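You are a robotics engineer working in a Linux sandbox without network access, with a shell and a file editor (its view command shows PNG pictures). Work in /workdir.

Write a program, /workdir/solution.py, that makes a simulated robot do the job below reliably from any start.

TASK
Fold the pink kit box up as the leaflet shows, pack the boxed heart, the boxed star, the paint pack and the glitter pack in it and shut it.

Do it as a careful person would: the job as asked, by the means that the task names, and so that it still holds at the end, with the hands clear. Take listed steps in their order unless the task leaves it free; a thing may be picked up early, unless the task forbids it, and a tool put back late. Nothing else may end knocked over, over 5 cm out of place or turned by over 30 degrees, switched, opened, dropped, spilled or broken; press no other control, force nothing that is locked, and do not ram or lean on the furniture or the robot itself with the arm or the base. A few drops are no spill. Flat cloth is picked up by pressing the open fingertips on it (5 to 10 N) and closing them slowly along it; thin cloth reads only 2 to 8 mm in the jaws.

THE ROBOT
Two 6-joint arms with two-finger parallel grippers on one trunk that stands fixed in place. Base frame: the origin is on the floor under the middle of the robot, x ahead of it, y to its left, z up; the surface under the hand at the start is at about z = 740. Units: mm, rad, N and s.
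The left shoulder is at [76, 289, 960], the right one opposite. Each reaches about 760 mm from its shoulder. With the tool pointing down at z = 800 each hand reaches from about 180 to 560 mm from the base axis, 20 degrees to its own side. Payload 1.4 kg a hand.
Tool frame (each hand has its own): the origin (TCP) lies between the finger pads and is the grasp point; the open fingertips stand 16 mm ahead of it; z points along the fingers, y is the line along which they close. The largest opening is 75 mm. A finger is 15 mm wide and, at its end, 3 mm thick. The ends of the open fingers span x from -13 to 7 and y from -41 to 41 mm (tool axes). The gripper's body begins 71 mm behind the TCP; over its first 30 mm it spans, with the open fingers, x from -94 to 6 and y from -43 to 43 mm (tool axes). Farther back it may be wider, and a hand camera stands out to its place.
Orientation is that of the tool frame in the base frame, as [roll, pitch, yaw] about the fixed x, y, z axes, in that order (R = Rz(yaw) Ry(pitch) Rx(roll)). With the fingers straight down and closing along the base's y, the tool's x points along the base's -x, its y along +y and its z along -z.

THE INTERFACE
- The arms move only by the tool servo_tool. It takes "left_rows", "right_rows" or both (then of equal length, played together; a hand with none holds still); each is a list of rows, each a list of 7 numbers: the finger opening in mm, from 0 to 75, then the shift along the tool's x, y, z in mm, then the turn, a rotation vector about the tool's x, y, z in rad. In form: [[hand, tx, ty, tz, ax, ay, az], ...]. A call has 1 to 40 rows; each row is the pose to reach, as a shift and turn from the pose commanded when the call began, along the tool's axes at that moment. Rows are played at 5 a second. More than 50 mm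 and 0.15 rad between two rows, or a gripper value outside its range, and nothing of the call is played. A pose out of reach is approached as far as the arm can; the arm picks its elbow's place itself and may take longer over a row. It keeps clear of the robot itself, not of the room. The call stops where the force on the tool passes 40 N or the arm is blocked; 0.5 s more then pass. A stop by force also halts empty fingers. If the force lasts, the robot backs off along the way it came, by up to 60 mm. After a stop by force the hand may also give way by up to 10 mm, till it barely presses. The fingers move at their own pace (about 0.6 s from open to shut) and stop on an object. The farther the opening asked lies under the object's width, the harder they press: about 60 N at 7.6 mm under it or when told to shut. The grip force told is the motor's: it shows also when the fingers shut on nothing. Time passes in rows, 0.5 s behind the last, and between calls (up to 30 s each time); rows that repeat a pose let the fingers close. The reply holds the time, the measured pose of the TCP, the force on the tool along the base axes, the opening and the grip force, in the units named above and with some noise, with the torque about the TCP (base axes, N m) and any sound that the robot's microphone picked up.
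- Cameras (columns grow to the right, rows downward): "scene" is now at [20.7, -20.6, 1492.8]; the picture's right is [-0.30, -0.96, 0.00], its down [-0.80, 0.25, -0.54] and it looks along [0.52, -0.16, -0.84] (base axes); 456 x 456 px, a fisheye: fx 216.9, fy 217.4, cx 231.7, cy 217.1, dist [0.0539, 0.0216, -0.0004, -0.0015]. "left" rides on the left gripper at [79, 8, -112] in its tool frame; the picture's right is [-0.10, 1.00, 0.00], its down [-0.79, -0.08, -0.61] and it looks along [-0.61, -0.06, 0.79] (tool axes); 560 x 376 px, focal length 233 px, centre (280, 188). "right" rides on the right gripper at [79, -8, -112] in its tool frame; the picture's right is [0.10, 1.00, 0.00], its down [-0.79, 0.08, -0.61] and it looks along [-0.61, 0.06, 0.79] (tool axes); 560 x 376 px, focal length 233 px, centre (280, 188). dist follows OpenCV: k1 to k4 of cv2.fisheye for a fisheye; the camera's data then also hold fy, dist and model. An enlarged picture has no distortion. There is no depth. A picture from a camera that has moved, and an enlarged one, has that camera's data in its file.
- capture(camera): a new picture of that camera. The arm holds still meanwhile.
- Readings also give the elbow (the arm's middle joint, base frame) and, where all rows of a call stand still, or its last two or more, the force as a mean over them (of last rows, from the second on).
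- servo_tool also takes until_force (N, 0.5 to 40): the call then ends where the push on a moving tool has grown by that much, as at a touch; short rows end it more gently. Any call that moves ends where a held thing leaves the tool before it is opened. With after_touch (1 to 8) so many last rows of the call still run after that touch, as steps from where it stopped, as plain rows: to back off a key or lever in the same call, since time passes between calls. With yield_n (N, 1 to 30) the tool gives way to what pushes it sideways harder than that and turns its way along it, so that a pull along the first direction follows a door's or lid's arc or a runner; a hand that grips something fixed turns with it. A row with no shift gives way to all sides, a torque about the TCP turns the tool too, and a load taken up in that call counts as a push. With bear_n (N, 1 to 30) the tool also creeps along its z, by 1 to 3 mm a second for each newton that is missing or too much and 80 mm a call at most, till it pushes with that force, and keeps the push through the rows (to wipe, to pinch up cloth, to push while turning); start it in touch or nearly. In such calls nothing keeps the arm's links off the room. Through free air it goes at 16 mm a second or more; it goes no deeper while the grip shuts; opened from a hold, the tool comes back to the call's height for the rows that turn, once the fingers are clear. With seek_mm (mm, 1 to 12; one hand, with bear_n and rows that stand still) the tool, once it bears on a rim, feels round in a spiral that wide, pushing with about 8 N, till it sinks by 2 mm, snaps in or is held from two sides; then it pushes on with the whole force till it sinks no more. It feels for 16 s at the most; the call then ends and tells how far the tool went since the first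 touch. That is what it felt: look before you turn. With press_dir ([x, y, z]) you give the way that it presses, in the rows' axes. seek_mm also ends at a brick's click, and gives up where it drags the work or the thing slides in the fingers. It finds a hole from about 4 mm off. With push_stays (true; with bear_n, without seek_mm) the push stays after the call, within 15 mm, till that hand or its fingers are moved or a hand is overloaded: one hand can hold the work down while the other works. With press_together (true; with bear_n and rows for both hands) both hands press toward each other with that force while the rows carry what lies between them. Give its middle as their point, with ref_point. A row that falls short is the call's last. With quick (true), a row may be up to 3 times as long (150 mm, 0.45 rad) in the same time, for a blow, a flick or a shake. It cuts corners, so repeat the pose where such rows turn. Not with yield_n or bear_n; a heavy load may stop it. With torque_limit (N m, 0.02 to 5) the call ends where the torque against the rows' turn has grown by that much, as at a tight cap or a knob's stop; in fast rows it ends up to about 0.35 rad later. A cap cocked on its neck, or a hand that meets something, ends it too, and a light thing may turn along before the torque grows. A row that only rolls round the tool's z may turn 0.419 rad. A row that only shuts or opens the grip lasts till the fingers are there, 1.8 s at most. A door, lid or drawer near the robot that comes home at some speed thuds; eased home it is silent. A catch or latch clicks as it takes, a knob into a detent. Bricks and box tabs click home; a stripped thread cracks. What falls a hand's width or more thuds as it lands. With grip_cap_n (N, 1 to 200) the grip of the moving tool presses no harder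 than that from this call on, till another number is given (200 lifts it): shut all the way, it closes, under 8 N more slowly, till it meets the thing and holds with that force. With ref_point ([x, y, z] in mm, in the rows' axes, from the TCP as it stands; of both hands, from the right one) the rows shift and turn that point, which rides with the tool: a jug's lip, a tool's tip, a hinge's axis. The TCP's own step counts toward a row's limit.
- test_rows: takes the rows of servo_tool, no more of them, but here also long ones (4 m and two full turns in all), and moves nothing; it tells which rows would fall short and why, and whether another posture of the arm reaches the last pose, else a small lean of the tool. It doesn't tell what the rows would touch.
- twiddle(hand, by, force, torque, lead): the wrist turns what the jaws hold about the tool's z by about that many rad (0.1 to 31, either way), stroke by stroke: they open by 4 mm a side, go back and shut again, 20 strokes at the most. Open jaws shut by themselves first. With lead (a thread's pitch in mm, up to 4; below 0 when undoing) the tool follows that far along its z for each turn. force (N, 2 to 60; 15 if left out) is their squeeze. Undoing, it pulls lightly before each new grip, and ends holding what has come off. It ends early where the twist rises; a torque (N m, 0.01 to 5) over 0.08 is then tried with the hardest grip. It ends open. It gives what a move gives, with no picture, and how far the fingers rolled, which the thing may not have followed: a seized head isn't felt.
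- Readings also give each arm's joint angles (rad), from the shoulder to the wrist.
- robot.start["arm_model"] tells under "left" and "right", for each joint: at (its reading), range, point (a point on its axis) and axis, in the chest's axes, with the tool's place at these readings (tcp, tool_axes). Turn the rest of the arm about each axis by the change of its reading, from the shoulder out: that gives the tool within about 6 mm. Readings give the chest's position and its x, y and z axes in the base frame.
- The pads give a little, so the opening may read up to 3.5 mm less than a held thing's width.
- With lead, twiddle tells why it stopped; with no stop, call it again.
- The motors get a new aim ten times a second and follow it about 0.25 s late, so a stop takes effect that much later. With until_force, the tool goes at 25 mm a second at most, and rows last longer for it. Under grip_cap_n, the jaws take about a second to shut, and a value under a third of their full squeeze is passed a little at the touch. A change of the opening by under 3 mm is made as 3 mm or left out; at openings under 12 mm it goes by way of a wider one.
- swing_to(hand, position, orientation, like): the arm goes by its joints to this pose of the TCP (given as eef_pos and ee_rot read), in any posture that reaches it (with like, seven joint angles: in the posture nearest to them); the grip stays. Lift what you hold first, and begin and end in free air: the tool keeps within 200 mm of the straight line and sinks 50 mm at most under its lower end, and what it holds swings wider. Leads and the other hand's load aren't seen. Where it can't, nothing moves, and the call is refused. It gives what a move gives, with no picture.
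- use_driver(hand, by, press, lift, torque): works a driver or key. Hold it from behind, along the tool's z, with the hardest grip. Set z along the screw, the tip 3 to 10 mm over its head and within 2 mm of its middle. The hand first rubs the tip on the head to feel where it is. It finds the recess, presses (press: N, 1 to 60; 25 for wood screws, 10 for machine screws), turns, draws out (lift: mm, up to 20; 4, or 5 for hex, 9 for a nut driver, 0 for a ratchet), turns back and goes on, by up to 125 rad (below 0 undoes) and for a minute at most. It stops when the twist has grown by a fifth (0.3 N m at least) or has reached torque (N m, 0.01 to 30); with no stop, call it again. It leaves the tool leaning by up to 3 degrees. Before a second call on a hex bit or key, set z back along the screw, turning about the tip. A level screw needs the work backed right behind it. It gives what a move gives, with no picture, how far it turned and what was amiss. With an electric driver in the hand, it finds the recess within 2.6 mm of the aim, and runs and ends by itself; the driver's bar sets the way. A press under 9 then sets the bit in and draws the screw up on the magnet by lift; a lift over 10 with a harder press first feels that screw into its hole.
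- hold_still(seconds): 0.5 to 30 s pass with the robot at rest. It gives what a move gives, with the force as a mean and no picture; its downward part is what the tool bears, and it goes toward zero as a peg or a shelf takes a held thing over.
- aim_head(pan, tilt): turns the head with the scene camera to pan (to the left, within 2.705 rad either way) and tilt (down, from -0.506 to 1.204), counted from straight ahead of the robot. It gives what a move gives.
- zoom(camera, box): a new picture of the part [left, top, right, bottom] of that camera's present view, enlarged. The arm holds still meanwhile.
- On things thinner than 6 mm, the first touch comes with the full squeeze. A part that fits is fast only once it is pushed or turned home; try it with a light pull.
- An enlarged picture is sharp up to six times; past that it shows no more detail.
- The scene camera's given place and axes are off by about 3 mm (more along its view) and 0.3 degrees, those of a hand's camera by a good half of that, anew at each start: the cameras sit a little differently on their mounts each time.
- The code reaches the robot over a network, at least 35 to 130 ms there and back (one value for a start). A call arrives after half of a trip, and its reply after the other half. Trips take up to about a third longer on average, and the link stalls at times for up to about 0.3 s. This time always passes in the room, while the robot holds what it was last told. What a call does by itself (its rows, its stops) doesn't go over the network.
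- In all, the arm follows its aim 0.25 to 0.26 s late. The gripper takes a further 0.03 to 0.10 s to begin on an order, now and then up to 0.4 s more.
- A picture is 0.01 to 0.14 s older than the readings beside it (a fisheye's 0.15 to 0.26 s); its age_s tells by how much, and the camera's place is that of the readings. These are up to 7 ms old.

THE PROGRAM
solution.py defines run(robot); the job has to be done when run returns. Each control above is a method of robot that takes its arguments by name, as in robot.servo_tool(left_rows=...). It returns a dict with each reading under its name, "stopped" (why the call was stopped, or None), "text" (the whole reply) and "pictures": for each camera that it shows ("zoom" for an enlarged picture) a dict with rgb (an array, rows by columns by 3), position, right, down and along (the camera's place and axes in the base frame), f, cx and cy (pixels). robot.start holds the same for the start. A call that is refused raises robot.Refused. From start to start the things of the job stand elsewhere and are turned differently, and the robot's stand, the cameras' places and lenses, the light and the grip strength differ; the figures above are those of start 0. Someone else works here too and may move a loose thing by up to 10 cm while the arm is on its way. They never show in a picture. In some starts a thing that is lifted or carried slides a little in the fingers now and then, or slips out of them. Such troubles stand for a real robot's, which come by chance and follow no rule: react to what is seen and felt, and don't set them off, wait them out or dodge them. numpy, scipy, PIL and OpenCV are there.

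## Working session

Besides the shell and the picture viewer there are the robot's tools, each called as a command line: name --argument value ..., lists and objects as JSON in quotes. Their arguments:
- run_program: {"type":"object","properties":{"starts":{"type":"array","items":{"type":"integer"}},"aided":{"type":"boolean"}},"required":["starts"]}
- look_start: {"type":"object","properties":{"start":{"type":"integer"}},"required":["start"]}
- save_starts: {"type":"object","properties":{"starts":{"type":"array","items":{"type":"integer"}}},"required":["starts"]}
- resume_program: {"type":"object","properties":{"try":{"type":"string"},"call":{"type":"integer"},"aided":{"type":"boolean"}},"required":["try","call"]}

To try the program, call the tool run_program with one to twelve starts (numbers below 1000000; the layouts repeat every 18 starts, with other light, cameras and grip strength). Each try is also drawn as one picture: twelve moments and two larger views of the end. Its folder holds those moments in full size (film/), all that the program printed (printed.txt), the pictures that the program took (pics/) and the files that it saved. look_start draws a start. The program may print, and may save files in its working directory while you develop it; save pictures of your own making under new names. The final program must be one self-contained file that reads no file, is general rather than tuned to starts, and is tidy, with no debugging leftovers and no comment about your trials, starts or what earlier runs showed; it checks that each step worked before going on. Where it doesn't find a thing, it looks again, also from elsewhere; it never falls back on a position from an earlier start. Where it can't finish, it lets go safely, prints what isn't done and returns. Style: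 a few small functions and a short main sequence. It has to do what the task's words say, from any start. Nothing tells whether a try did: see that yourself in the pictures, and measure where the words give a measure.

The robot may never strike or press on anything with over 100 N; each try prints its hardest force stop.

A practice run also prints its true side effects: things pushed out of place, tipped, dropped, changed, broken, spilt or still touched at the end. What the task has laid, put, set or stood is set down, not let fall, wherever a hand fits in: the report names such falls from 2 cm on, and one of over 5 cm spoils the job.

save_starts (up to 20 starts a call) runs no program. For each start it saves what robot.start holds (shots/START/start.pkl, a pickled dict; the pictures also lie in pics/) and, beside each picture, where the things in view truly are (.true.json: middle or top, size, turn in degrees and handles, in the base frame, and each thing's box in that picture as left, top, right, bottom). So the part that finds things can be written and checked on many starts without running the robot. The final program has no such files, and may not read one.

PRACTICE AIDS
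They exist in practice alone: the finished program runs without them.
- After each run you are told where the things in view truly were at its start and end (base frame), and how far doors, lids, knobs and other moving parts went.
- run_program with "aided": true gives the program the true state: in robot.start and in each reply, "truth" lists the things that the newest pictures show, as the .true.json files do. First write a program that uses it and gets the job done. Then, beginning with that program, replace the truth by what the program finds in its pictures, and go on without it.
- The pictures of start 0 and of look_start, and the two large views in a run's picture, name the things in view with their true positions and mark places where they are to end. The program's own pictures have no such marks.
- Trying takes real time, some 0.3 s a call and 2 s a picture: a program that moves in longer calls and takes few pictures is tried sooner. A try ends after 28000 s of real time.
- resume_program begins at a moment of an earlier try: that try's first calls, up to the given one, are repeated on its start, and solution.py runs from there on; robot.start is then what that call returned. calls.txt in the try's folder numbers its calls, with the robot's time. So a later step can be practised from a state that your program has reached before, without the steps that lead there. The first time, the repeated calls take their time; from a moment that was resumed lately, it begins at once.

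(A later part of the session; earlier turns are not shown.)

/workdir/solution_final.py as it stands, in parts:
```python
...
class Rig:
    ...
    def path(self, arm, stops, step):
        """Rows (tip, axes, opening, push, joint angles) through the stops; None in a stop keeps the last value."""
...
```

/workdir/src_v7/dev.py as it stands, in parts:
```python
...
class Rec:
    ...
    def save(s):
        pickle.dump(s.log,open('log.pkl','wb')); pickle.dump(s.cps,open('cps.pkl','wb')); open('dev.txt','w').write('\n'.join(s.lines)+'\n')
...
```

```bash
cd /workdir && sed -n 480,900p solution.py
```

```text
        total = cv2.sumElems(drawing * self.evidence[low[1]:high[1], low[0]:high[0]])[0]
        return total, total / max(1, cv2.sumElems(drawing)[0])

    def score(self, change):
        self.thing.pose.update(change)
        return self.covered()[0]

    def choose(self, changes):
        self.thing.pose.update(max(changes, key=self.score))

    def climb(self, keys, steps):
        pose, best = self.thing.pose, self.score({})
        for step in steps:
            before = None
            while best != before:
                before = best
                for key, sign in product(keys, (1, -1)):
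                    old = pose[key]
                    score = self.score({key: old + sign * step * {"x": 1, "y": 1, "yaw": self.thing.swing}.get(key, 2)})
                    if score <= best:
                        pose[key] = old
                    best = max(best, score)
        return dict(pose)


def overhead(rig, point, span):
    """An enlarged picture from the head, about span wide at this point."""
    c = (point - rig.head.eye) @ rig.head.R
    middle = rig.head.centre + rig.head.f * np.arctan2(np.hypot(*c[:2]), c[2]) * unit(c[:2])
    half = rig.head.f * np.arctan(span / 2 / np.linalg.norm(c))
    corners = np.clip([*(middle - half), *(middle + half)], 0, len(rig.head.pink))
    return View(rig.robot.zoom(camera="scene", box=corners.tolist())["pictures"]["zoom"])


def survey(rig):
    """The whole of the table that the hands can reach."""
    return overhead(rig, vec(430, 0, TABLE), 1150)


def blobs(mask):
    """The middles of a mask's patches, the largest first."""
    _, _, stats, middles = cv2.connectedComponentsWithStats(mask.astype(np.uint8))
    return middles[1 + np.argsort(-stats[1:, cv2.CC_STAT_AREA])]


def search_box(view, box):
    """Finds the box anywhere in the view, however it is turned."""
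    fit, found = Fit(box, view, view.card()), []
    for pixel, yaw in product(blobs(view.pink > 0.12)[:1], range(0, 360, 24)):
        x, y, _ = view.point(pixel) - spin(yaw) @ vec(0, 45, 0)
        box.pose.update(x=x, y=y, yaw=yaw)
        found.append(fit.climb(PLACE, (16, 8, 4)))
    fit.choose(found or [{}])


def settle(fit, start, parts):
    """The box's best pose near a start, with these panels folded by any angle."""
    fit.thing.pose.update(start)
    for steps in ((2, 1), (1, 0.5, 0.25)):
        angles = product(range(0, 130, 3 if len(parts) < 2 else 10), repeat=len(parts))
        fit.choose([dict(zip(parts, guess)) for guess in angles])
        fit.climb(PLACE + list(parts), steps)
    return dict(fit.thing.pose)


def look(rig, box, *parts):
    """Parks the hands and measures where the box is and how far these panels are folded; gives the view."""
    rig.park()
    for _ in range(4):
        before = box.origin
        view = overhead(rig, box.at(0, 45, 15), 500)
        fit = Fit(box, view, view.card())
        fit.choose([settle(fit, start, parts) for start in (dict(box.pose), fit.climb(PLACE, (8, 4, 2)))])
        if fit.covered()[1] < 0.2:
            search_box(survey(rig), box)
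        elif np.linalg.norm(box.origin - before) < 30:
            return view
    raise Failed("the box is not to be seen")


def spot_item(view, item, within=np.inf):
    """Tries the item's shape on the patches of its key colour; a patch that goes on past the item's ends counts less."""
    fit, found, last = Fit(item, view, view.goods()), [], dict(item.pose)
    tints = [Fit(item, view, view.tint[..., k].copy()) for k in (0, 1)]
    places = [view.point(pixel, 17) for pixel in blobs(cv2.dilate(view.keyed(item), np.ones((3, 3))))]
    for x, y, _ in [p for p in places if 150 < p[0] < 720 and abs(p[1]) < 560 and np.linalg.norm(p - item.origin) < within][:5]:
        trials = []
        for yaw in range(0, 360 if item.label else 180, 30):
            item.pose.update(x=x, y=y, yaw=yaw)
            trials.append(fit.climb(PLACE, (4, 2, 1, 0.5, 0.25)))
        fit.choose(trials)
        pose, miss = dict(item.pose), np.linalg.norm([tint.covered()[1] for tint in tints] - item.mean)
        if miss < 0.17 + 0.45 * np.linalg.norm(item.mean) and fit.covered()[1] > -0.25:
            for x, y, _ in [item.at(end * item.size[0], 0, 0) for end in (0.7, -0.7)]:
                item.pose.update(x=x, y=y)
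                miss += fit.covered()[1] / 4
            found.append((miss, pose))
    item.pose.update(min(found, key=lambda entry: entry[0], default=(0, last))[1])
    return bool(found)


def find_item(rig, item):
    """Finds the item with the head, first on the whole table and then from close by; failing that, with the hands' cameras."""
    rig.park()
    if spot_item(survey(rig), item) and spot_item(overhead(rig, item.origin, 300), item, 60):
        return
    for arm, y in product(rig.arms, (400, 230, 60)):
        rig.park()
        rig.go(arm, (vec(440, y * arm.sign, TABLE + 170), attitude(0), 0, FREE))
        if spot_item(hand_view(rig, arm), item):
            return rig.park()
    raise Failed(f"the {item.name} is not to be seen")


def blank_outline(box):
    """Points along the flat blank's free edges, and their outward normals."""
    points, normals = [], []
    for line in BLANK:
        for a, b in zip(np.array(line), np.array(line[1:])):
            n, d = int(np.linalg.norm(b - a) // 6), unit(b - a)
            for k, s in product(range(n), (1, -1)):
                x, y = a + (b - a) * (k + 0.5) / n
                points.append(box.at(s * x, y, CARD))
                normals.append(box.R @ vec(-s * d[1], d[0], 0))
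    return np.array(points), np.array(normals)


def edge_offsets(view, u, n, reach):
    """How far along each normal the picture turns from pink to wood, and whether it does."""
    s = np.arange(-reach - 2, reach + 2.01, 0.5)
    q = u[:, None] + s[None, :, None] * n[:, None]
    v = map_coordinates(cv2.GaussianBlur(view.pink, (0, 0), 0.55), [q[..., 1], q[..., 0]], order=1, cval=np.nan)
    s, rows = s[4:-4], np.arange(len(u))
    step = np.nan_to_num(np.where((v[:, :-8] > 0.15) & (v[:, 8:] < -0.1), v[:, :-8] - v[:, 8:], 0))
    slope = np.nan_to_num(v[:, 2:-6] - v[:, 6:-2]) * (step > 0)
    k = np.argmax(slope * (1 - 0.3 * np.abs(s) / reach), 1)
    w = np.maximum(slope - 0.5 * slope[rows, k][:, None], 0) * (np.abs(s - s[k][:, None]) <= 2)
    return (w * s).sum(1) / (w.sum(1) + 1e-9), step[rows, k] > 0.35


def locate_camera(view, box):
    """Moves the view's camera till the flat blank's outline fits; gives the fit's information matrix."""
    points, normals = blank_outline(box)
    eye0, R0 = view.eye, view.R
    prior = np.diag([1 / 10 ** 2] * 3 + [1 / 60 ** 2] * 3)
    for reach in (35, 30, 25, 18, 12, 8, 5, 4, 3, 3):
        u = view.project(points)
        t = view.project(points + np.cross(UP, normals)) - u
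        n = np.c_[t[:, 1], -t[:, 0]] / (np.linalg.norm(t, axis=1)[:, None] + 1e-9)
        n *= np.sign(np.sum(n * (view.project(points + normals) - u), 1))[:, None]
        d, good = edge_offsets(view, u, n, reach)
        if good.sum() < 30:
            return None
        moves = [np.broadcast_to(e, points.shape) for e in np.eye(3)]
        moves += [np.cross(e * 1e-3, points - view.eye) for e in np.eye(3)]
        J = np.array([np.sum((view.project(points - m) - u) * n, 1) for m in moves]).T[good]
        d, x, sofar = d[good], np.zeros(6), np.r_[view.eye - eye0, 1e3 * rotvec(view.R @ R0.T)]
        for _ in range(10):
            w = 1 / ((reach / 5) ** 2 + (d - J @ x) ** 2)
            info = J.T @ (J * w[:, None]) + prior
            x = np.linalg.solve(info, J.T @ (w * d) - prior @ sofar)
        view.eye, view.R = view.eye + x[:3], turn(x[3:] * 1e-3) @ view.R
    return info if np.median(np.abs(d - J @ x)) < 0.5 else None


def hand_view(rig, arm):
    """A picture of the hand's camera, placed by the calibrated arm."""
    view = View(rig.robot.capture(camera=arm.side)["pictures"][arm.side])
    p0, R0 = arm.seen
    view.mount, view.q = (R0.T @ (view.eye - p0), R0.T @ view.R), arm.q
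    view.eye, view.R = camera_pose(arm, view)
    return view


def camera_pose(arm, view):
    p, R = arm.bent(view.q)[:2]
    return p + R @ (view.mount[0] + arm.errors[9:]), R @ view.mount[1]


def fit_errors(arm, fits):
    """Joint offsets, base shift and camera shift that explain where the hand's camera was; gives each view's misfit."""
    spread = np.r_[np.radians([0.5, 1, 1, 2, 2, 4]), 8, 8, 8, 1.7, 1.7, 1.7]

    def misses():
        out = []
        for view, info in fits:
            eye, R = camera_pose(arm, view)
            noise = np.linalg.inv(info) + np.diag([0.7 ** 2] * 3 + [3.0 ** 2] * 3)
            out.append(np.linalg.solve(np.linalg.cholesky(noise), np.r_[view.eye - eye, 1e3 * rotvec(view.R @ R.T)]))
        return np.concatenate(out + [arm.errors / spread])

    for _ in range(3):
        r, base, J = misses(), arm.errors, []
        for e in np.diag(spread * 0.01):
            arm.errors = base + e
            J.append((misses() - r) / 0.01)
        arm.errors = base - spread * np.linalg.lstsq(np.array(J).T, r, rcond=None)[0]
    p, R = arm.bent(arm.q_told)[:2]
    arm.aim = p + R @ TIP, R
    return np.sqrt(np.mean(misses()[:-12].reshape(-1, 6) ** 2, 1))


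def viewpoints(arm, box):
    """Varied poses from which the hand's camera sees the flat blank."""
    x, y, _ = box.local(vec(380, 50 * arm.sign, TABLE))
    target = box.at(np.clip(x, -130, 130), np.clip(y, -90, 160), 0)
    for yaw, lean, toward, height in ((20, 10, 180, 150), (-20, 25, 90, 110), (45, 35, 45, 100), (90, 20, 130, 110),
                                      (130, 30, 90, 90), (60, 0, 0, 80), (0, 25, -20, 110)):
        R = attitude(-arm.sign * yaw, lean, -arm.sign * toward)
        sight, eye = R @ unit([-0.3, 0, 0.95]), R @ vec(77, 0, -128)
        yield target - sight * (height + eye[2]) / -sight[2] - eye, R, 0


def calibrate(rig, arm, box):
    """Learns the arm's errors from pictures of the flat blank; tells whether they agree."""
    arm.errors, fits, misfit = np.zeros(12), [], []
    for pose in viewpoints(arm, box):
        if arm.strain([pose]) < 30:
            rig.go(arm, pose)
            view = hand_view(rig, arm)
            info = locate_camera(view, box)
            if info is not None:
                fits.append((view, info))
                misfit = fit_errors(arm, fits)
    while len(fits) > 4 and max(misfit) > 2.5:
        del fits[np.argmax(misfit)]
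        misfit = fit_errors(arm, fits)
    return len(fits) >= 4 and max(misfit) <= 2.5


class Crease:
    """A crease of the box: a point on it, the way its flap lies when flat and the flap's length."""

    def __init__(self, box, x, y, way, length, height=CARD / 2):
        self.point, self.length, self.bearing = box.at(x, y, height), length, box.yaw + way
        self.out = spin(self.bearing)[:, 0]

    def axes(self, angle):
        """Along the flap and normal to it, when it is folded by this angle."""
        a = np.radians(angle)
        return np.cos(a) * self.out + np.sin(a) * UP, np.cos(a) * UP - np.sin(a) * self.out

    def at(self, angle, radius, under=0.0):
        along, normal = self.axes(angle)
        return self.point + radius * along - under * normal

    def force(self, angle, size):
        return shove(size * self.axes(angle)[1])

    def tool(self, arm, lean):
        """Fingers that close across the crease and point toward the flap's side by lean."""
        return attitude(arm.heading(self.point, self.bearing + 90), lean, self.bearing)


class Straddle:
    """An open hand astride a crease: one fingertip pins the card behind it, the other's pad takes the flap's edge."""

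    def __init__(self, arm, crease, tilt, start):
        self.arm, self.crease, self.tilt, self.start = arm, crease, tilt, start
        self.behind = 68 - crease.length * np.cos(np.radians(start))

    def pose(self, roll, opening, ask, push, on_one=True):
        crease = self.crease
        half = (opening / 2 + 1.5) * crease.axes(roll)[0]
        force = -push * UP - (roll > 0) * push / 6 * crease.out
        return (crease.at(0, -self.behind, -CARD / 2) + half, tilted(crease.tool(self.arm, roll), self.tilt), ask,
                shove(force, -half * on_one))

    def reach(self, angle, radius, under=0.0):
        """From the pinning fingertip to a point on the flap, and that line's slope."""
        way = self.crease.at(angle, radius, under) - self.crease.at(0, -self.behind, -CARD / 2)
        return way, np.degrees(np.arcsin(unit(way)[2]))

    def rolled(self, angle, push):
        """The hand rolled about the pinning fingertip till the flap stands at this angle."""
        if angle < 120:
            way, slope = self.reach(angle, self.crease.length)
            most = 38 if 0 < self.start < 35 else 30
            roll = min(most, slope - max(0, self.reach(self.start, self.crease.length)[1] - 2)) if angle < 110 else 30
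        else:
            way, roll = self.reach(angle, self.behind / 2, 2.8)
        opening = way @ self.crease.axes(roll)[0] - 1.5
        return self.pose(roll, opening, max(12, opening - np.interp(angle, [80, 110], [10, 3])), push, angle < 160)


def easiest(options, strain):
    """The first option that suits the arm, or else the one that suits it best."""
    tried = []
    for option in options:
        tried.append((strain(option), option))
        if tried[-1][0] < 1:
            break
    return min(tried, key=lambda entry: entry[0])[1]


def creases(box, panel):
    """The places along a flat-lying panel's crease at which a hand can take it, the best first."""
    if panel == "flap":
        return [Crease(box, x, 221, 90, 36.5) for x in (0, 20, -20)]
    name, s = panel
    if name == "wing":
        return [Crease(box, s * 83, 177, 90 - 90 * s, 35.5)]
    return [Crease(box, s * 86.5, y, 90 - 90 * s, 45) for y in (0, 18, -18, 36, -36)]


def bite(rig, hand, press):
    """Shuts the fingers on the table till one pad meets the flat panel's edge; if they stick, it presses less."""
    arm, length = hand.arm, hand.crease.length
    for share in (0.5, 0.3, 0.1):
        rig.go(arm, (None, None, None, shove(-share * press * UP)))
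        for ask in (length + 19.5, length + 14.5, length + 9.5):
            rig.go(arm, (None, None, ask))
            if arm.opening > ask + 2:
                break
        if arm.opening < 69:
            break
    hand.behind = arm.opening + 1.5 - length


def pry(rig, box, panel, upto=0, hold=0, press=24, squeeze=13):
    """Bends a panel up by one stage. The pad keeps its edge only so far, so a flat one takes three stages to fold."""
    now = box.pose[panel]
    start, upto, hold = (0, 57, 0) if now < 15 else (26, 84, 0) if now < 35 or not upto else (43, upto, hold)
    places = creases(box, panel)
    arms = sorted(rig.arms, key=lambda arm: np.linalg.norm(places[0].point - arm.points[0]))
    options = [Straddle(arm, crease, tilt, start) for tilt in (0, 10, -10, 20, -20, 30) for crease in places for arm in arms]
    hand = easiest(options, lambda o: o.arm.strain([o.rolled(a, 0) for a in range(start, upto, 15)]))
    arm = hand.arm
    tip, R = hand.pose(2 if start else -2.5, 74.5, 0, 0)[:2]
    rig.go(arm, (tip + 80 * UP, R, 74.5, FREE), (tip + 40 * UP,), grip_cap_n=squeeze)
    tip = tip + rig.track(arm, (tip + 30 * UP,)) * vec(1, 1, 0)
    landing = [(tip + 4 * UP,), (tip + UP,), (tip, R, None, shove(-4 * UP))]
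    if start:
        rig.go(arm, *landing, hand.pose(2, 74.5, 74.5, press), step=7)
    else:
        rig.go(arm, *landing, step=7)
        bite(rig, hand, press)
    rig.go(arm, *[hand.rolled(a, press) for a in (start, start, *range(start, upto + 1, 3))])
    if hold:
        rig.wait(hold)
    back = [hand.rolled(a, 8) for a in range(upto, min(80, (start + upto) // 2 - 10), -10)]
    rig.go(arm, *[(tip, R, min(75, ask + min(20, 4 * k)), push) for k, (tip, R, ask, push) in enumerate(back, 1 if hold else 5)],
           grip_cap_n=200)
    rig.lift_off(arm)


def centred(box):
    """Where the sides are folded: straight ahead of the robot, turned as the blank lies."""
    return Frame(395 + 15 * np.sin(np.radians(box.yaw)), 0, box.yaw)


def underway(box, goal):
    """The places that the box passes as it slides to the goal and turns there."""
    middle, places = vec(0, 49, 0), []
    a, b = box.at(*middle), goal.at(*middle)
    for t in np.linspace(0, 1, 13):
        yaw = box.yaw + t * wrap(goal.yaw - box.yaw)
        places.append(Frame(*(a + (b - a) * min(1, 3 * t) - spin(yaw) @ middle)[:2], yaw))
    return places


def sliding(rig, box, goal, grips):
    """Of these grips on the box, the one that takes it farthest toward the goal: the arm, its poses and where they end."""
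    def way(arm, point, R):
        return list(takewhile(lambda pose: arm.strain([pose]) < 2, [(place.at(*point), place.R @ R) for place in places]))

    places = underway(box, goal)
    arm, poses = easiest(((arm, way(arm, *grip)) for grip in grips for arm in rig.arms),
                         lambda option: len(places) - len(option[1]))
    if len(poses) < 2:
        raise Failed("no hand reaches the box")
    return arm, poses, places[len(poses) - 1]


def drag(rig, box):
    """Presses the open fingertips on the base and slides the blank toward the middle."""
    grips = [(vec(0, y, CARD), attitude(yaw)) for y, yaw in product((0, -40, 40), (90, -90, 0, 180))]
    arm, way, end = sliding(rig, box, centred(box), grips)
    press_on(rig, arm, *way[0], 12, opening=70)
    pull = (way[-1][0] - way[0][0]) / max(10, np.linalg.norm(way[-1][0] - way[0][0]))
    rig.go(arm, *[(tip, R, None, shove(4 * pull - 12 * UP)) for tip, R in way], step=8)
    rig.lift_off(arm)
    box.pose.update(end.pose)


def carry(rig, box):
    """Takes the box by a standing side and slides it toward the work place."""
    grips = [(vec(x, y, 26), tilted(attitude(yaw), tilt))
             for tilt, y, x, yaw in product((0, 15, -15), (0, 35, -35), (88, -88), (90, -90))]
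    arm, way, end = sliding(rig, box, WORK, grips)
    tip, R = way[0]
    outside = tip + box.R[:, 0] * 4 * np.sign(box.local(tip)[0])
    rig.go(arm, (outside + 70 * UP, R, 45, FREE))
    rig.go(arm, (outside,), (tip, R, 20), (None, None, 0), step=15, grip_cap_n=30)
    rig.go(arm, *way, step=15)
    rig.go(arm, (None, None, 35), (None,), (arm.aim[0] + 70 * UP,), grip_cap_n=200)
    box.pose.update(end.pose)


def press_on(rig, arm, point, R, force, opening=0):
    """Sets the fingertips down on a point and presses there."""
    rig.go(arm, (point + 60 * UP, R, opening, FREE), (point + 20 * UP,))
    point = point + rig.track(arm, (point + 12 * UP,), (point + 6 * UP,)) * vec(1, 1, 0)
    rig.go(arm, (point + 3 * UP,), (point,), (None, None, None, shove(-force * UP)), step=8)


def pin(rig, arm, point, force):
    """Holds flat card down, the hand leaning back to its own side."""
    press_on(rig, arm, point, attitude(-30 * arm.sign, 33, -80 * arm.sign), force)


def fold_ear(rig, box, ear):
    """Takes a standing ear by its faces and swings it in, well past square; the other hand pins the blank."""
    def along(angle):
        return box.R @ vec(-sx * np.sin(np.radians(angle)), sy * np.cos(np.radians(angle)), 0)

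    def swung(angle, opening, height=29, out=0):
        tip = box.at(sx * (86.5 + out), sy * 58.5, height) + 40 * along(angle)
        ahead = bearing(tip - arm.points[0])
        return tip, attitude(np.clip(midway + sx * sy * (angle - 75), ahead - 108, ahead + 108)), opening, FREE
```

```bash
cd /workdir && sed -n 900,1323p solution.py
```

```text
    sx, sy = ear[1], -1 if ear[0] == "front ear" else 1
    arm, holder = rig.arms[::-sy]
    pin(rig, holder, box.at(0, -sy * 135, CARD), 15)
    start = int(box.pose[ear]) if box.pose[ear] > 20 else 0
    midway = arm.heading(box.at(sx * 86.5, sy * 58.5, 0), bearing(along(75)))
    rig.go(arm, swung(start, 44, 85, 5), grip_cap_n=12)
    rig.go(arm, swung(start, 44, 29, 5), swung(start + 10, 20, out=2), swung(start + 20, 12), (None, None, 0), step=15)
    rig.go(arm, *[swung(a, 0) for a in range(145, start + 25, -10)[::-1]])
    rig.wait(10)
    rig.go(arm, *[swung(a, 0) for a in range(130, 84, -15)], (None, None, 30), swung(85, 30, 85), grip_cap_n=200)
    rig.lift_off(holder)


def tip_up(rig, box, wall):
    """Tips the box by an ear over its front or back edge, so that the table bends that wall up."""
    def tipped(angle):
        Q = turn(-sy * np.radians(angle) * box.R[:, 0])
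        return hinge + Q @ (ear - hinge), Q @ R, 0, shove(-min(7, angle) * UP)

    sy, arm = (-1, rig.left) if wall == "front wall" else (1, rig.right)
    hinge, ear = box.at(0, sy * 61.5, 0), box.at(48, sy * 60, 20)
    R = attitude(arm.heading(ear, box.yaw))
    rig.go(arm, (ear + 70 * UP, R, 36, FREE))
    rig.go(arm, (ear,), (None, None, 0), step=15, grip_cap_n=40)
    rig.go(arm, *map(tipped, range(4, 41, 4)))
    rig.go(arm, *map(tipped, range(36, -1, -4)), (None, None, 30), (ear + 70 * UP,), grip_cap_n=200)


def raise_front(rig, box):
    """The shut left fingers slide under the low front wall and stand it up."""
    arm, front = rig.left, Crease(box, 0, -61.5, -90, 94.5)
    R = front.tool(arm, -35)
    rig.go(arm, (front.at(0, 110, -70), R, 0, FREE))
    rig.go(arm, (front.at(0, 108, -3),), step=15)
    raising = [(front.at(a, np.interp(a, [8, 40], [85, 77]), 3), R, 0, front.force(a + 20, 4)) for a in range(8, 101, 8)]
    rig.go(arm, (front.at(0, 87, -3),), *raising, step=10)


def catch_front(rig, box):
    """One left finger stands a front wall that has sprung open up again, while the other passes over its inner wall."""
    arm, front = rig.left, Crease(box, 0, -61.5, -90, 94.5)
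    half = -29 * front.axes(-58)[0]
    rig.go(arm, (box.at(0, -130, 70) + half, front.tool(arm, -58), 56, FREE))
    rig.go(arm, *[(box.at(0, y, z) + half,) for y, z in ((-120, 18), (-90, 22), (-62, 34))], (None,), step=10)


def rolling(arm, box, angle, slack):
    """One fingertip leads the inner wall round to this angle, a little outward as it passes the ears; the other backs the wall."""
    top = Crease(box, 0, -58, -90, 42.5, 46.5)
    lean = np.interp(angle, [120, 140, 190, 240], [30, 20, 20, 0])
    lead = top.at(angle, np.interp(angle, [185, 235], [28, 37]), 3)
    back = np.interp(angle, [115, 140, 160, 185, 270], [-45, -88, -88, -63, -61])
    opening = max(0, (box.local(lead)[1] - 1.5 - back) / np.cos(np.radians(lean)))
    half = -(opening / 2 + 1.5) * top.axes(-lean)[0]
    out = slack * np.interp(angle, [140, 165, 190, 215], [0, 1, 1, 0]) * top.out
    force = 8 * top.axes(angle)[1] if angle < 185 else 8 * np.cos(np.radians(angle)) * UP
    return lead - half + out, top.tool(arm, -lean), opening, shove(force, half)


def roll_front(rig, box):
    """Rolls the front wall's inner wall over the ears and squeezes its tabs into their slots; the other hand pins the base."""
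    arm, holder = rig.arms
    pin(rig, holder, box.at(0, 20, CARD), 20)
    low = box.pose["front wall"] < 30
    (raise_front if low else catch_front)(rig, box)
    for begin, slack in ((120, 5) if low else (190, 0), (175, 13), (175, 18)):
        rig.go(arm, *[rolling(arm, box, a, slack) for a in range(begin, 191, 5)], step=8)
        rig.go(arm, *[rolling(arm, box, a, slack) for a in range(195, 246, 5)], step=8)
        if arm.where()[0][2] < TABLE + 28:
            break
    else:
        raise Failed("the ears are in the inner wall's way")
    rig.go(arm, (box.at(0, -49, 9), None, 26, shove(-8 * UP)), (None,))
    rig.wait(5)
    rig.go(arm, (box.at(0, -56, 11), None, 0, shove(-16 * UP)), grip_cap_n=20)
    rig.go(arm, *[(box.at(0, -57, 11), None, 0, shove(-force * UP)) for force in range(16, -1, -2)], grip_cap_n=200)
    for squeeze in (18, 30):
        if not rig.clicks:
            rig.go(arm, (None, None, arm.opening + 5, FREE), (box.at(0, -57, 22),), step=8)
            rig.go(arm, (None, None, 0), (box.at(0, -58, 12), None, 0, shove(-28 * UP)), (None,), (None,), grip_cap_n=squeeze)
    rig.go(arm, (None, None, 0, FREE), (None, None, 24), (box.at(0, -58, 80),), grip_cap_n=200)
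    rig.lift_off(holder)


def flatten_top(rig, box):
    """Presses the front wall's top down square, so that the lid's flap can pass over it."""
    press_on(rig, rig.left, box.at(0, -58, 49), attitude(rig.left.heading(box.origin, box.yaw + 90)), 25)
    rig.wait(10)
    rig.lift_off(rig.left)


class Hold:
    """How a hand holds an item: the fingertips' place and the tool's axes in the item's frame, and the width between the pads."""

    def __init__(self, arm, item, yaw, tilt):
        self.arm, self.width = arm, item.size[0 if yaw % 180 else 1]
        self.point, self.R = vec(0, 0, 4), tilted(attitude(yaw), tilt)

    def over(self, place, height=0):
        return place.at(*self.point) + height * UP, place.R @ self.R

    def strain(self, *places):
        return sum(self.arm.strain([self.over(place)]) for place in places)

    def full(self):
        return abs(self.arm.opening + 1 - self.width) < 5

    def check(self):
        if not self.full():
            raise Failed("the item is not in the fingers")


def take(rig, item, goals, yaws):
    """Looks at the item from above and grips it so that it can be laid at one of the goals; gives the hold and that goal."""
    arms = sorted(rig.arms, key=lambda arm: np.linalg.norm(item.origin - arm.points[0]))
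    for _ in range(3):
        options = [(Hold(arm, item, yaw + flip, tilt), goal)
                   for tilt, arm, yaw, flip, goal in product((15, 28, 5, 38), arms, yaws, (0, 180), goals)]
        hold, goal = easiest(options, lambda option: option[0].strain(item, option[1]))
        arm, before = hold.arm, Frame(**item.pose)
        rig.go(arm, (*hold.over(item, 110), min(75, hold.width + 30), FREE), hold.over(item, 55))
        if not spot_item(hand_view(rig, arm), item, 130):
            raise Failed(f"the {item.name} is gone")
        item.pose["yaw"], arms = before.yaw + wrap(item.yaw - before.yaw, 180), [arm]
        if np.linalg.norm(item.origin - before.origin) < 12 and abs(item.yaw - before.yaw) < 12:
            break
    rig.track(arm, hold.over(item, 40), hold.over(item, 20), hold.over(item))
    if arm.where()[0][2] > TABLE + 12:
        raise Failed(f"the fingers do not get round the {item.name}")
    rig.go(arm, (None, None, 0), grip_cap_n=25)
    hold.check()
    point = item.local(arm.where()[0])
    hold.point = point - hold.R[:, 1] * (hold.R[:, 1] @ point)
    return hold, goal


def lay_down(rig, hold, place, heights):
    """Lowers the held item through these heights till it rests, then opens the fingers a little and leaves."""
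    arm, trim = hold.arm, FREE[:3]
    for pose in [hold.over(place, height) for height in heights]:
        trim = rig.track(arm, pose, trim=trim)
        hold.check()
        if arm.where()[0][2] > pose[0][2] + 13:
            raise Failed("something is in the item's way")
    rig.go(arm, (None, None, hold.width + 7), grip_cap_n=200)
    rig.go(arm, (arm.aim[0] + 30 * UP,), (arm.aim[0] + 90 * UP,), step=12)


def move_item(rig, item, goal, yaws, height, descent):
    """Carries the item at this height and lays it at the goal. If it does not go down there, it is put back."""
    hold, goal = take(rig, item, [Frame(*goal.origin[:2], goal.yaw + flip) for flip in (0, 180)], yaws)
    begin, end = [bearing(-(place.R @ hold.R)[:, 0]) for place in (item, goal)]
    halfway = Frame(*(item.origin + goal.origin)[:2] / 2, item.yaw + (end - begin) / 2)
    way = [hold.over(place, height) for place in (item, halfway, goal)]
    try:
        rig.go(hold.arm, *way, step=25)
        hold.check()
        lay_down(rig, hold, goal, descent)
    except Failed:
        if hold.full():
            rig.go(hold.arm, *way[::-1], step=25)
            lay_down(rig, hold, item, (12, -1))
        raise


def awkward(point):
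    """By how much a point lies too near or too far for a hand to grip there in any direction."""
    return max(0, 290 - point[0], np.hypot(point[0] - 60, abs(point[1]) - 300) - 460)


def cramped(box, point):
    """By how much a point is awkward or lacks room from the blank: now, on its way and at the work place."""
    gaps = []
    for place in underway(box, centred(box)) + underway(centred(box), WORK):
        x, y, _ = place.local(point)
        gaps.append(np.hypot(max(0, abs(x) - 131), max(0, abs(y - 49) - 209)))
    return max(awkward(point), 75 - min(gaps))


def bare_spots(view, tolerance):
    """The places on the table that show nothing but wood all around."""
    odd = cv2.medianBlur(view.unlike((0, 0)), 5)
    around = np.array([vec(x, y, 0) for x, y in product(range(-56, 57, 8), repeat=2) if np.hypot(x, y) < 60])
    spots = [vec(x, y, TABLE) for x, y in product(range(300, 541, 20), range(-540, 541, 20))]
    return [spot for spot in spots
            if np.mean(map_coordinates(odd, view.project(spot + around)[:, ::-1].T, order=1, cval=1) > tolerance) < 0.02]


def free_spot(view, box, item):
    """A bare spot near the item and out of the blank's way. Glare tints the wood, so if there is none, more tint is allowed."""
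    for tolerance in (0.2, 0.25, 0.3, 0.35):
        spots = [spot for spot in bare_spots(view, tolerance) if spot[1] * item.origin[1] > 0 and cramped(box, spot) < 8]
        if spots:
            return min(spots, key=lambda spot: 30 * cramped(box, spot) + np.linalg.norm(spot - item.origin))
    raise Failed("there is no bare spot on the table")


def lay_aside(rig, box, item):
    spot = free_spot(survey(rig), box, item)
    move_item(rig, item, Frame(*spot[:2], 0), (0, 90) if item.size[0] < 60 else (0,), 33, (12, -1))


def put_aside(rig, box, item):
    """Clears the item away if it lies where the box is to be folded."""
    find_item(rig, item)
    achieve(rig, f"moving the {item.name} aside", lambda: cramped(box, item.origin) < 18,
            lambda: lay_aside(rig, box, item), lambda: find_item(rig, item), 5)


def in_place(view, box, item):
    """Whether the view shows the item's key colour at the item's place in the box."""
    top = [box.at(*item.place + item.size[:2] * share, 20) for share in product(np.linspace(-0.5, 0.5, 15), repeat=2)]
    return map_coordinates(view.keyed(item), view.project(np.array(top))[:, ::-1].T, order=0).mean() > 0.17


def pack(rig, box, item):
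    def lay_in():
        if awkward(item.origin) > 18:
            return lay_aside(rig, box, item)
        goal = Frame(*box.at(item.place[0], item.place[1] + next(shifts), 0)[:2], box.yaw)
        move_item(rig, item, goal, (item.across,), 68 if box.local(item.origin)[1] < 60 else 92, (56, 48, 34, 22, 8, 2))

    def check():
        item.packed = in_place(look(rig, box), box, item)
        if not item.packed:
            find_item(rig, item)

    shifts = cycle((0, 4, -4))
    check()
    achieve(rig, f"packing the {item.name}", lambda: item.packed, lay_in, check, 7)


def lower_lid(rig, box):
    """The left hand holds a side wall down while the right one pushes the lid up and over, till the wings are in."""
    def raising(angle):
        along, normal = back.axes(max(angle, 62))
        tip = back.at(angle, back.length) - np.interp(angle, [15, 62], [14, 28]) * along - 3 * normal
        return tip, back.tool(arm, -45), 0, back.force(max(angle, 40), 1.5)

    def lowering(angle):
        return lid.at(angle, np.interp(angle, [90, 140], [85, 75]), 3), None, 0, lid.force(angle, 2.8)

    holder, arm = rig.arms
    back, lid = Crease(box, -50, 61.5, 90, 159.5), Crease(box, -50, 61.5, 90, 113.5, 47.3)
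    press_on(rig, holder, box.at(-86.5, -38, 46), Crease(box, 0, -61.5, -90, 45).tool(holder, -45), 22)
    rig.go(arm, (back.at(0, 200, -110), back.tool(arm, -45), 0, FREE))
    rig.go(arm, (back.at(0, 190, -6),), (back.at(0, 146, -6),), *map(raising, range(18, 60, 6)), step=12)
    rig.go(arm, *map(raising, range(60, 91, 6)), *map(lowering, range(96, 121, 6)), step=12)
    rig.go(arm, *map(lowering, range(126, 151, 6)), step=12)
    rig.go(holder, (vec(*holder.where()[0][:2], holder.aim[0][2]),), (None, None, None, FREE), (box.at(-86.5, -110, 90),))


def tuck_flap(rig, box):
    """The left fingers straddle the flap's crease and steer the flap in, while the right ones back the box."""
    def steering(angle, bend):
        along, normal = lid.axes(angle + bend)
        on_flap, on_lid = lid.at(angle, 113.5) + 24 * along - 1.3 * normal, lid.at(angle, 88, 1.3)
        on_flap[2] = max(on_flap[2], TABLE + 49)
        across = on_lid - on_flap
        lean = np.degrees(np.arcsin(unit(across)[2]))
        force = np.clip((bend - 53) / 10, 0, 4) * normal + np.interp(angle, [163, 168], [1, 4]) * lid.axes(angle)[1]
        return (on_flap + on_lid) / 2, front.tool(arm, -max(lean, 5)), np.linalg.norm(across), shove(force)

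    arm, backing = rig.arms
    lid, front = Crease(box, 30, 61.5, 90, 113.5, 47.3), Crease(box, 30, -61.5, -90, 45)
    tip, R, opening, _ = steering(148, 55)
    rig.go(arm, (tip + box.R @ vec(0, -50, 35), R, opening, FREE), (tip + 15 * UP,))
    trim = rig.track(arm, (tip + 8 * UP,), (tip + 3 * UP,), steering(149, 56))
    foot = box.at(30, 65, 0)
    rig.go(backing, (backing.aim[0] + box.R @ vec(0, 25, 20), None, 0, FREE), (box.at(30, 100, 60), lid.tool(backing, -17)),
           (foot + box.R @ vec(0, 8, 10),))
    rig.go(backing, (foot + 4 * UP,), (foot,), (None, None, None, shove(-20 * UP)), step=5)
    trim = rig.track(arm, steering(150, 70), steering(150, 85), steering(151, 100), trim=trim)
    for bend in (128, 140, 150):
        way = ((152, bend - 15), (153, bend), (156, bend), (159, bend), (162, bend), (165, bend - 5), (168, bend - 15))
        last = rig.track(arm, *[steering(*w) for w in way], trim=trim)
        if arm.where()[0][2] < TABLE + 66:
            break
    else:
        raise Failed("the flap does not get past the front wall")
    rig.track(arm, *[steering(*w) for w in ((171, 100), (175, 92), (178, 88), (181, 88))], trim=last)
    rig.wait(20)
    rig.lift_off(backing)
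    tip = arm.where()[0]
    rig.go(arm, (tip, None, None, FREE), (tip + 8 * UP,), step=2)
    rig.go(arm, (tip + 80 * UP,), step=10)


def attempt(rig, task, step):
    """Runs a step and tells whether it went through; if not, the hands ease off."""
    try:
        step()
        return True
    except (Failed, rig.robot.Refused) as reason:
        print(f"Trouble while {task}: {reason}.")
        rig.let_go()
        return False


def achieve(rig, task, done, act, check, tries=4):
    """Acts and checks, again and again, till the task is done."""
    for _ in range(tries):
        if done():
            return
        attempt(rig, task, act)
        if not attempt(rig, task, check):
            check()
    if not done():
        raise Failed(f"{task} did not work")


def centre(rig, box):
    achieve(rig, "sliding the blank into reach", lambda: np.linalg.norm(box.origin - centred(box).origin) < 25,
            lambda: drag(rig, box), lambda: look(rig, box))


def fetch(rig, box):
    """Brings the box to the work place, its front toward the left arm and its lid toward the right one."""
    achieve(rig, "turning the box",
            lambda: np.linalg.norm(box.origin - WORK.origin) < 25 and abs(wrap(box.yaw - WORK.yaw)) < 10,
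            lambda: carry(rig, box), lambda: look(rig, box))


def fold(rig, box, panel, angle, method, tries=4, **how):
    """Works on a panel till it stays folded by this angle."""
    def act():
        (centre if name == "side" else fetch)(rig, box)
        method(rig, box, panel, **how)

    name = panel if isinstance(panel, str) else panel[0]
    achieve(rig, f"folding the {name}", lambda: box.pose[panel] >= angle, act, lambda: look(rig, box, panel), tries)


def get_ready(rig, box):
    """Finds the flat blank and calibrates both arms on it."""
    rig.park()
    rig.robot.aim_head(pan=0.0, tilt=1.1)
    rig.head = View(rig.robot.capture(camera="scene")["pictures"]["scene"])
    search_box(survey(rig), box)
    look(rig, box)
    for arm in rig.arms:
        for _ in range(3):
            before, agreed = box.origin, calibrate(rig, arm, box)
            look(rig, box)
            if agreed and np.linalg.norm(box.origin - before) < 3:
                break
        else:
            raise Failed(f"the {arm.side} arm could not be calibrated")


def make_room(rig, box):
    for item in box.kit:
        put_aside(rig, box, item)
    look(rig, box)


def fold_sides(rig, box):
    for side in (1, -1):
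        fold(rig, box, ("side", side), 74, pry, 12, upto=140, hold=15)


def fold_ears(rig, box):
    for ear in product(("front ear", "back ear"), (1, -1)):
        fold(rig, box, ear, 76, fold_ear)


def lock_front(rig, box):
    def act():
        fetch(rig, box)
        roll_front(rig, box)
        check()
        if box.pose["front wall"] > 78:
            flatten_top(rig, box)

    def check():
        box.pose["wall top"] = 84
        look(rig, box, "front wall", "inner wall")

    fold(rig, box, "front wall", 8, tip_up)
    rig.clicks = 0
    achieve(rig, "locking the front wall", lambda: rig.clicks and box.pose["front wall"] > 78, act, check, 7)
    box.pose.update(dict.fromkeys(["front wall", "wall top", "inner wall", *product(["side", "front ear"], (1, -1))], 90))


def crease_lid(rig, box):
    """Bends the wings in past square and the flap only half way: its spring is what keeps the lid shut."""
    for side in (1, -1):
        fold(rig, box, ("wing", side), 92, pry, 12, upto=165, hold=20)
    fold(rig, box, "flap", 45, pry, 10, press=28, squeeze=18)
    fold(rig, box, "back wall", 7, tip_up)


def pack_kit(rig, box):
    for item in box.kit:
        pack(rig, box, item)


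def shut(rig, box):
    def act():
        fetch(rig, box)
        lower_lid(rig, box)
        tuck_flap(rig, box)

    def check():
        box.pose.update({"back wall": 89, "lid": 91, "flap": 88})
        look(rig, box, "back wall", "lid")

    achieve(rig, "lowering the lid", lambda: box.pose["lid"] > 30, act, check)
    if box.pose["back wall"] + box.pose["lid"] < 176:
        raise Failed("the lid has sprung open again")


STEPS = {"finding the box": get_ready, "making room": make_room, "folding the sides": fold_sides,
         "folding the ears": fold_ears, "locking the front wall": lock_front, "folding the lid": crease_lid,
         "packing the kit": pack_kit, "shutting the box": shut}


def run(robot):
    rig, box, left = Rig(robot), Box(), list(STEPS)
    while left and attempt(rig, left[0], lambda: STEPS[left[0]](rig, box)):
        del left[0]
    attempt(rig, "clearing the hands", rig.park)
    print("Not done: " + ", ".join(left) + "." if left else "The box is folded, packed and shut.")
```

View /workdir/runs/058_start1008/film.png

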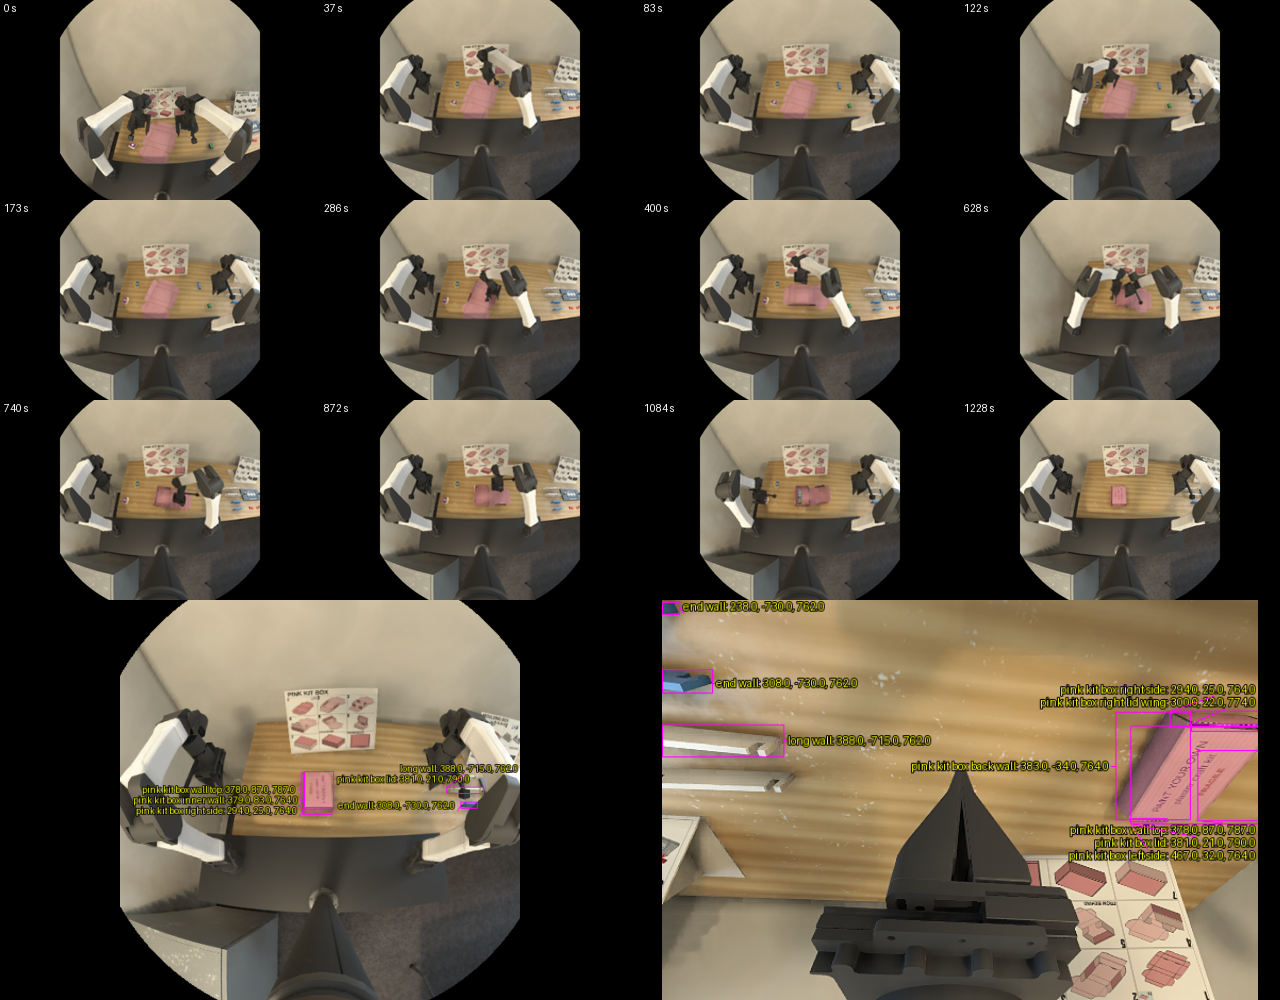

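```bash
cd /workdir && cat sheet.py; ls runs/058_start1008/pics | tail -12; tail -30 runs/058_start1008/calls.txt | cut -c1-200; cat runs/058_start1008/printed.txt | tail -30 | cut -c1-400
```

```text
"""sheet.py run first last [cols] [px] [crop] -> v/s.png of the logged pictures"""
import sys,glob,pickle
from PIL import Image,ImageDraw
d=(glob.glob(f'runs/{sys.argv[1]}')+glob.glob(f'runs/{sys.argv[1]}*'))[0]; a=[int(x) for x in sys.argv[3:]]+[None]*4
L=pickle.load(open(d+'/log.pkl','rb'))
want=[int(x) for x in sys.argv[2].split(',')]
fs=[(r['n'],k,p['rgb']) for n,_,r in L[1:] for k,p in r.get('pictures',{}).items() if (r['n'] in want if len(want)>1 else want[0]<=r['n']<=a[0])]
c=a[1] or 4; px=a[2] or 400; m=a[3] or 0
W=Image.new('RGB',(c*px,-(-len(fs)//c)*px))
for i,(n,k,f) in enumerate(fs):
    im=Image.fromarray(f[m:len(f)-m,m:f.shape[1]-m]); im=im.resize((px,px*im.height//im.width),Image.LANCZOS); ImageDraw.Draw(im).text((3,3),f'{n} {k}',fill='yellow'); W.paste(im,(i%c*px,i//c*px))
W.save('v/s.png'); print(len(fs))
476_zoom.json
476_zoom.png
477_zoom.json
477_zoom.png
479_left.json
479_left.png
495_zoom.json
495_zoom.png
531_zoom.json
531_zoom.png
532_zoom.json
532_zoom.png
444 1163.0 s servo_tool
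445 1164.6 s servo_tool
446 1167.4 s servo_tool
447 1169.7 s servo_tool
448 1170.6 s servo_tool
449 1171.5 s servo_tool
450 1172.4 s servo_tool
451 1174.5 s servo_tool
452 1176.8 s servo_tool
453 1178.2 s servo_tool
454 1179.5 s servo_tool
455 1180.6 s servo_tool
456 1181.4 s servo_tool
457 1182.4 s servo_tool
458 1183.3 s servo_tool
459 1184.3 s servo_tool
460 1185.1 s servo_tool
461 1186.2 s servo_tool
462 1187.5 s servo_tool
463 1188.5 s servo_tool
464 1189.5 s servo_tool
465 1190.6 s servo_tool
466 1191.4 s servo_tool
467 1212.0 s hold_still
468 1214.3 s servo_tool
469 1218.8 s servo_tool
470 1221.1 s servo_tool
471 1224.1 s servo_tool
472 1224.2 s zoom
473 1227.8 s zoom
The box is folded, packed and shut.
```

```bash
cd /workdir && cat > t40.py <<'EOF'
"""t40.py run -> v/packed.png, v/end.png: last look before shutting, and the last look"""
import sys,glob,os
from PIL import Image,ImageDraw
ds=sorted(glob.glob(f'runs/{sys.argv[1]}_start*'))
px=390
for name in ('packed','end'):
    W=Image.new('RGB',(4*px,3*px*2//3))
    for i,d in enumerate(ds):
        fs=sorted(glob.glob(d+'/pics/*_zoom.png'),key=lambda f:int(os.path.basename(f).split('_')[0]))
        ns=[int(os.path.basename(f).split('_')[0]) for f in fs]
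        k=len(fs)-1
        if name=='packed':
            while ns[k]-ns[k-1]<25: k-=1
            k-=1
        im=Image.open(fs[k]); w,h=im.size
        im=im.crop((int(w*.08),int(h*.22),int(w*.92),int(h*.78))).resize((px,px*2//3),Image.LANCZOS)
        ImageDraw.Draw(im).text((3,3),d.split('start')[1]+' '+str(ns[k]),fill='yellow')
        W.paste(im,(i%4*px,i//4*(px*2//3)))
    W.save(f'v/{name}.png')
EOF
python3 t40.py 058
```

```text
(no output)
```

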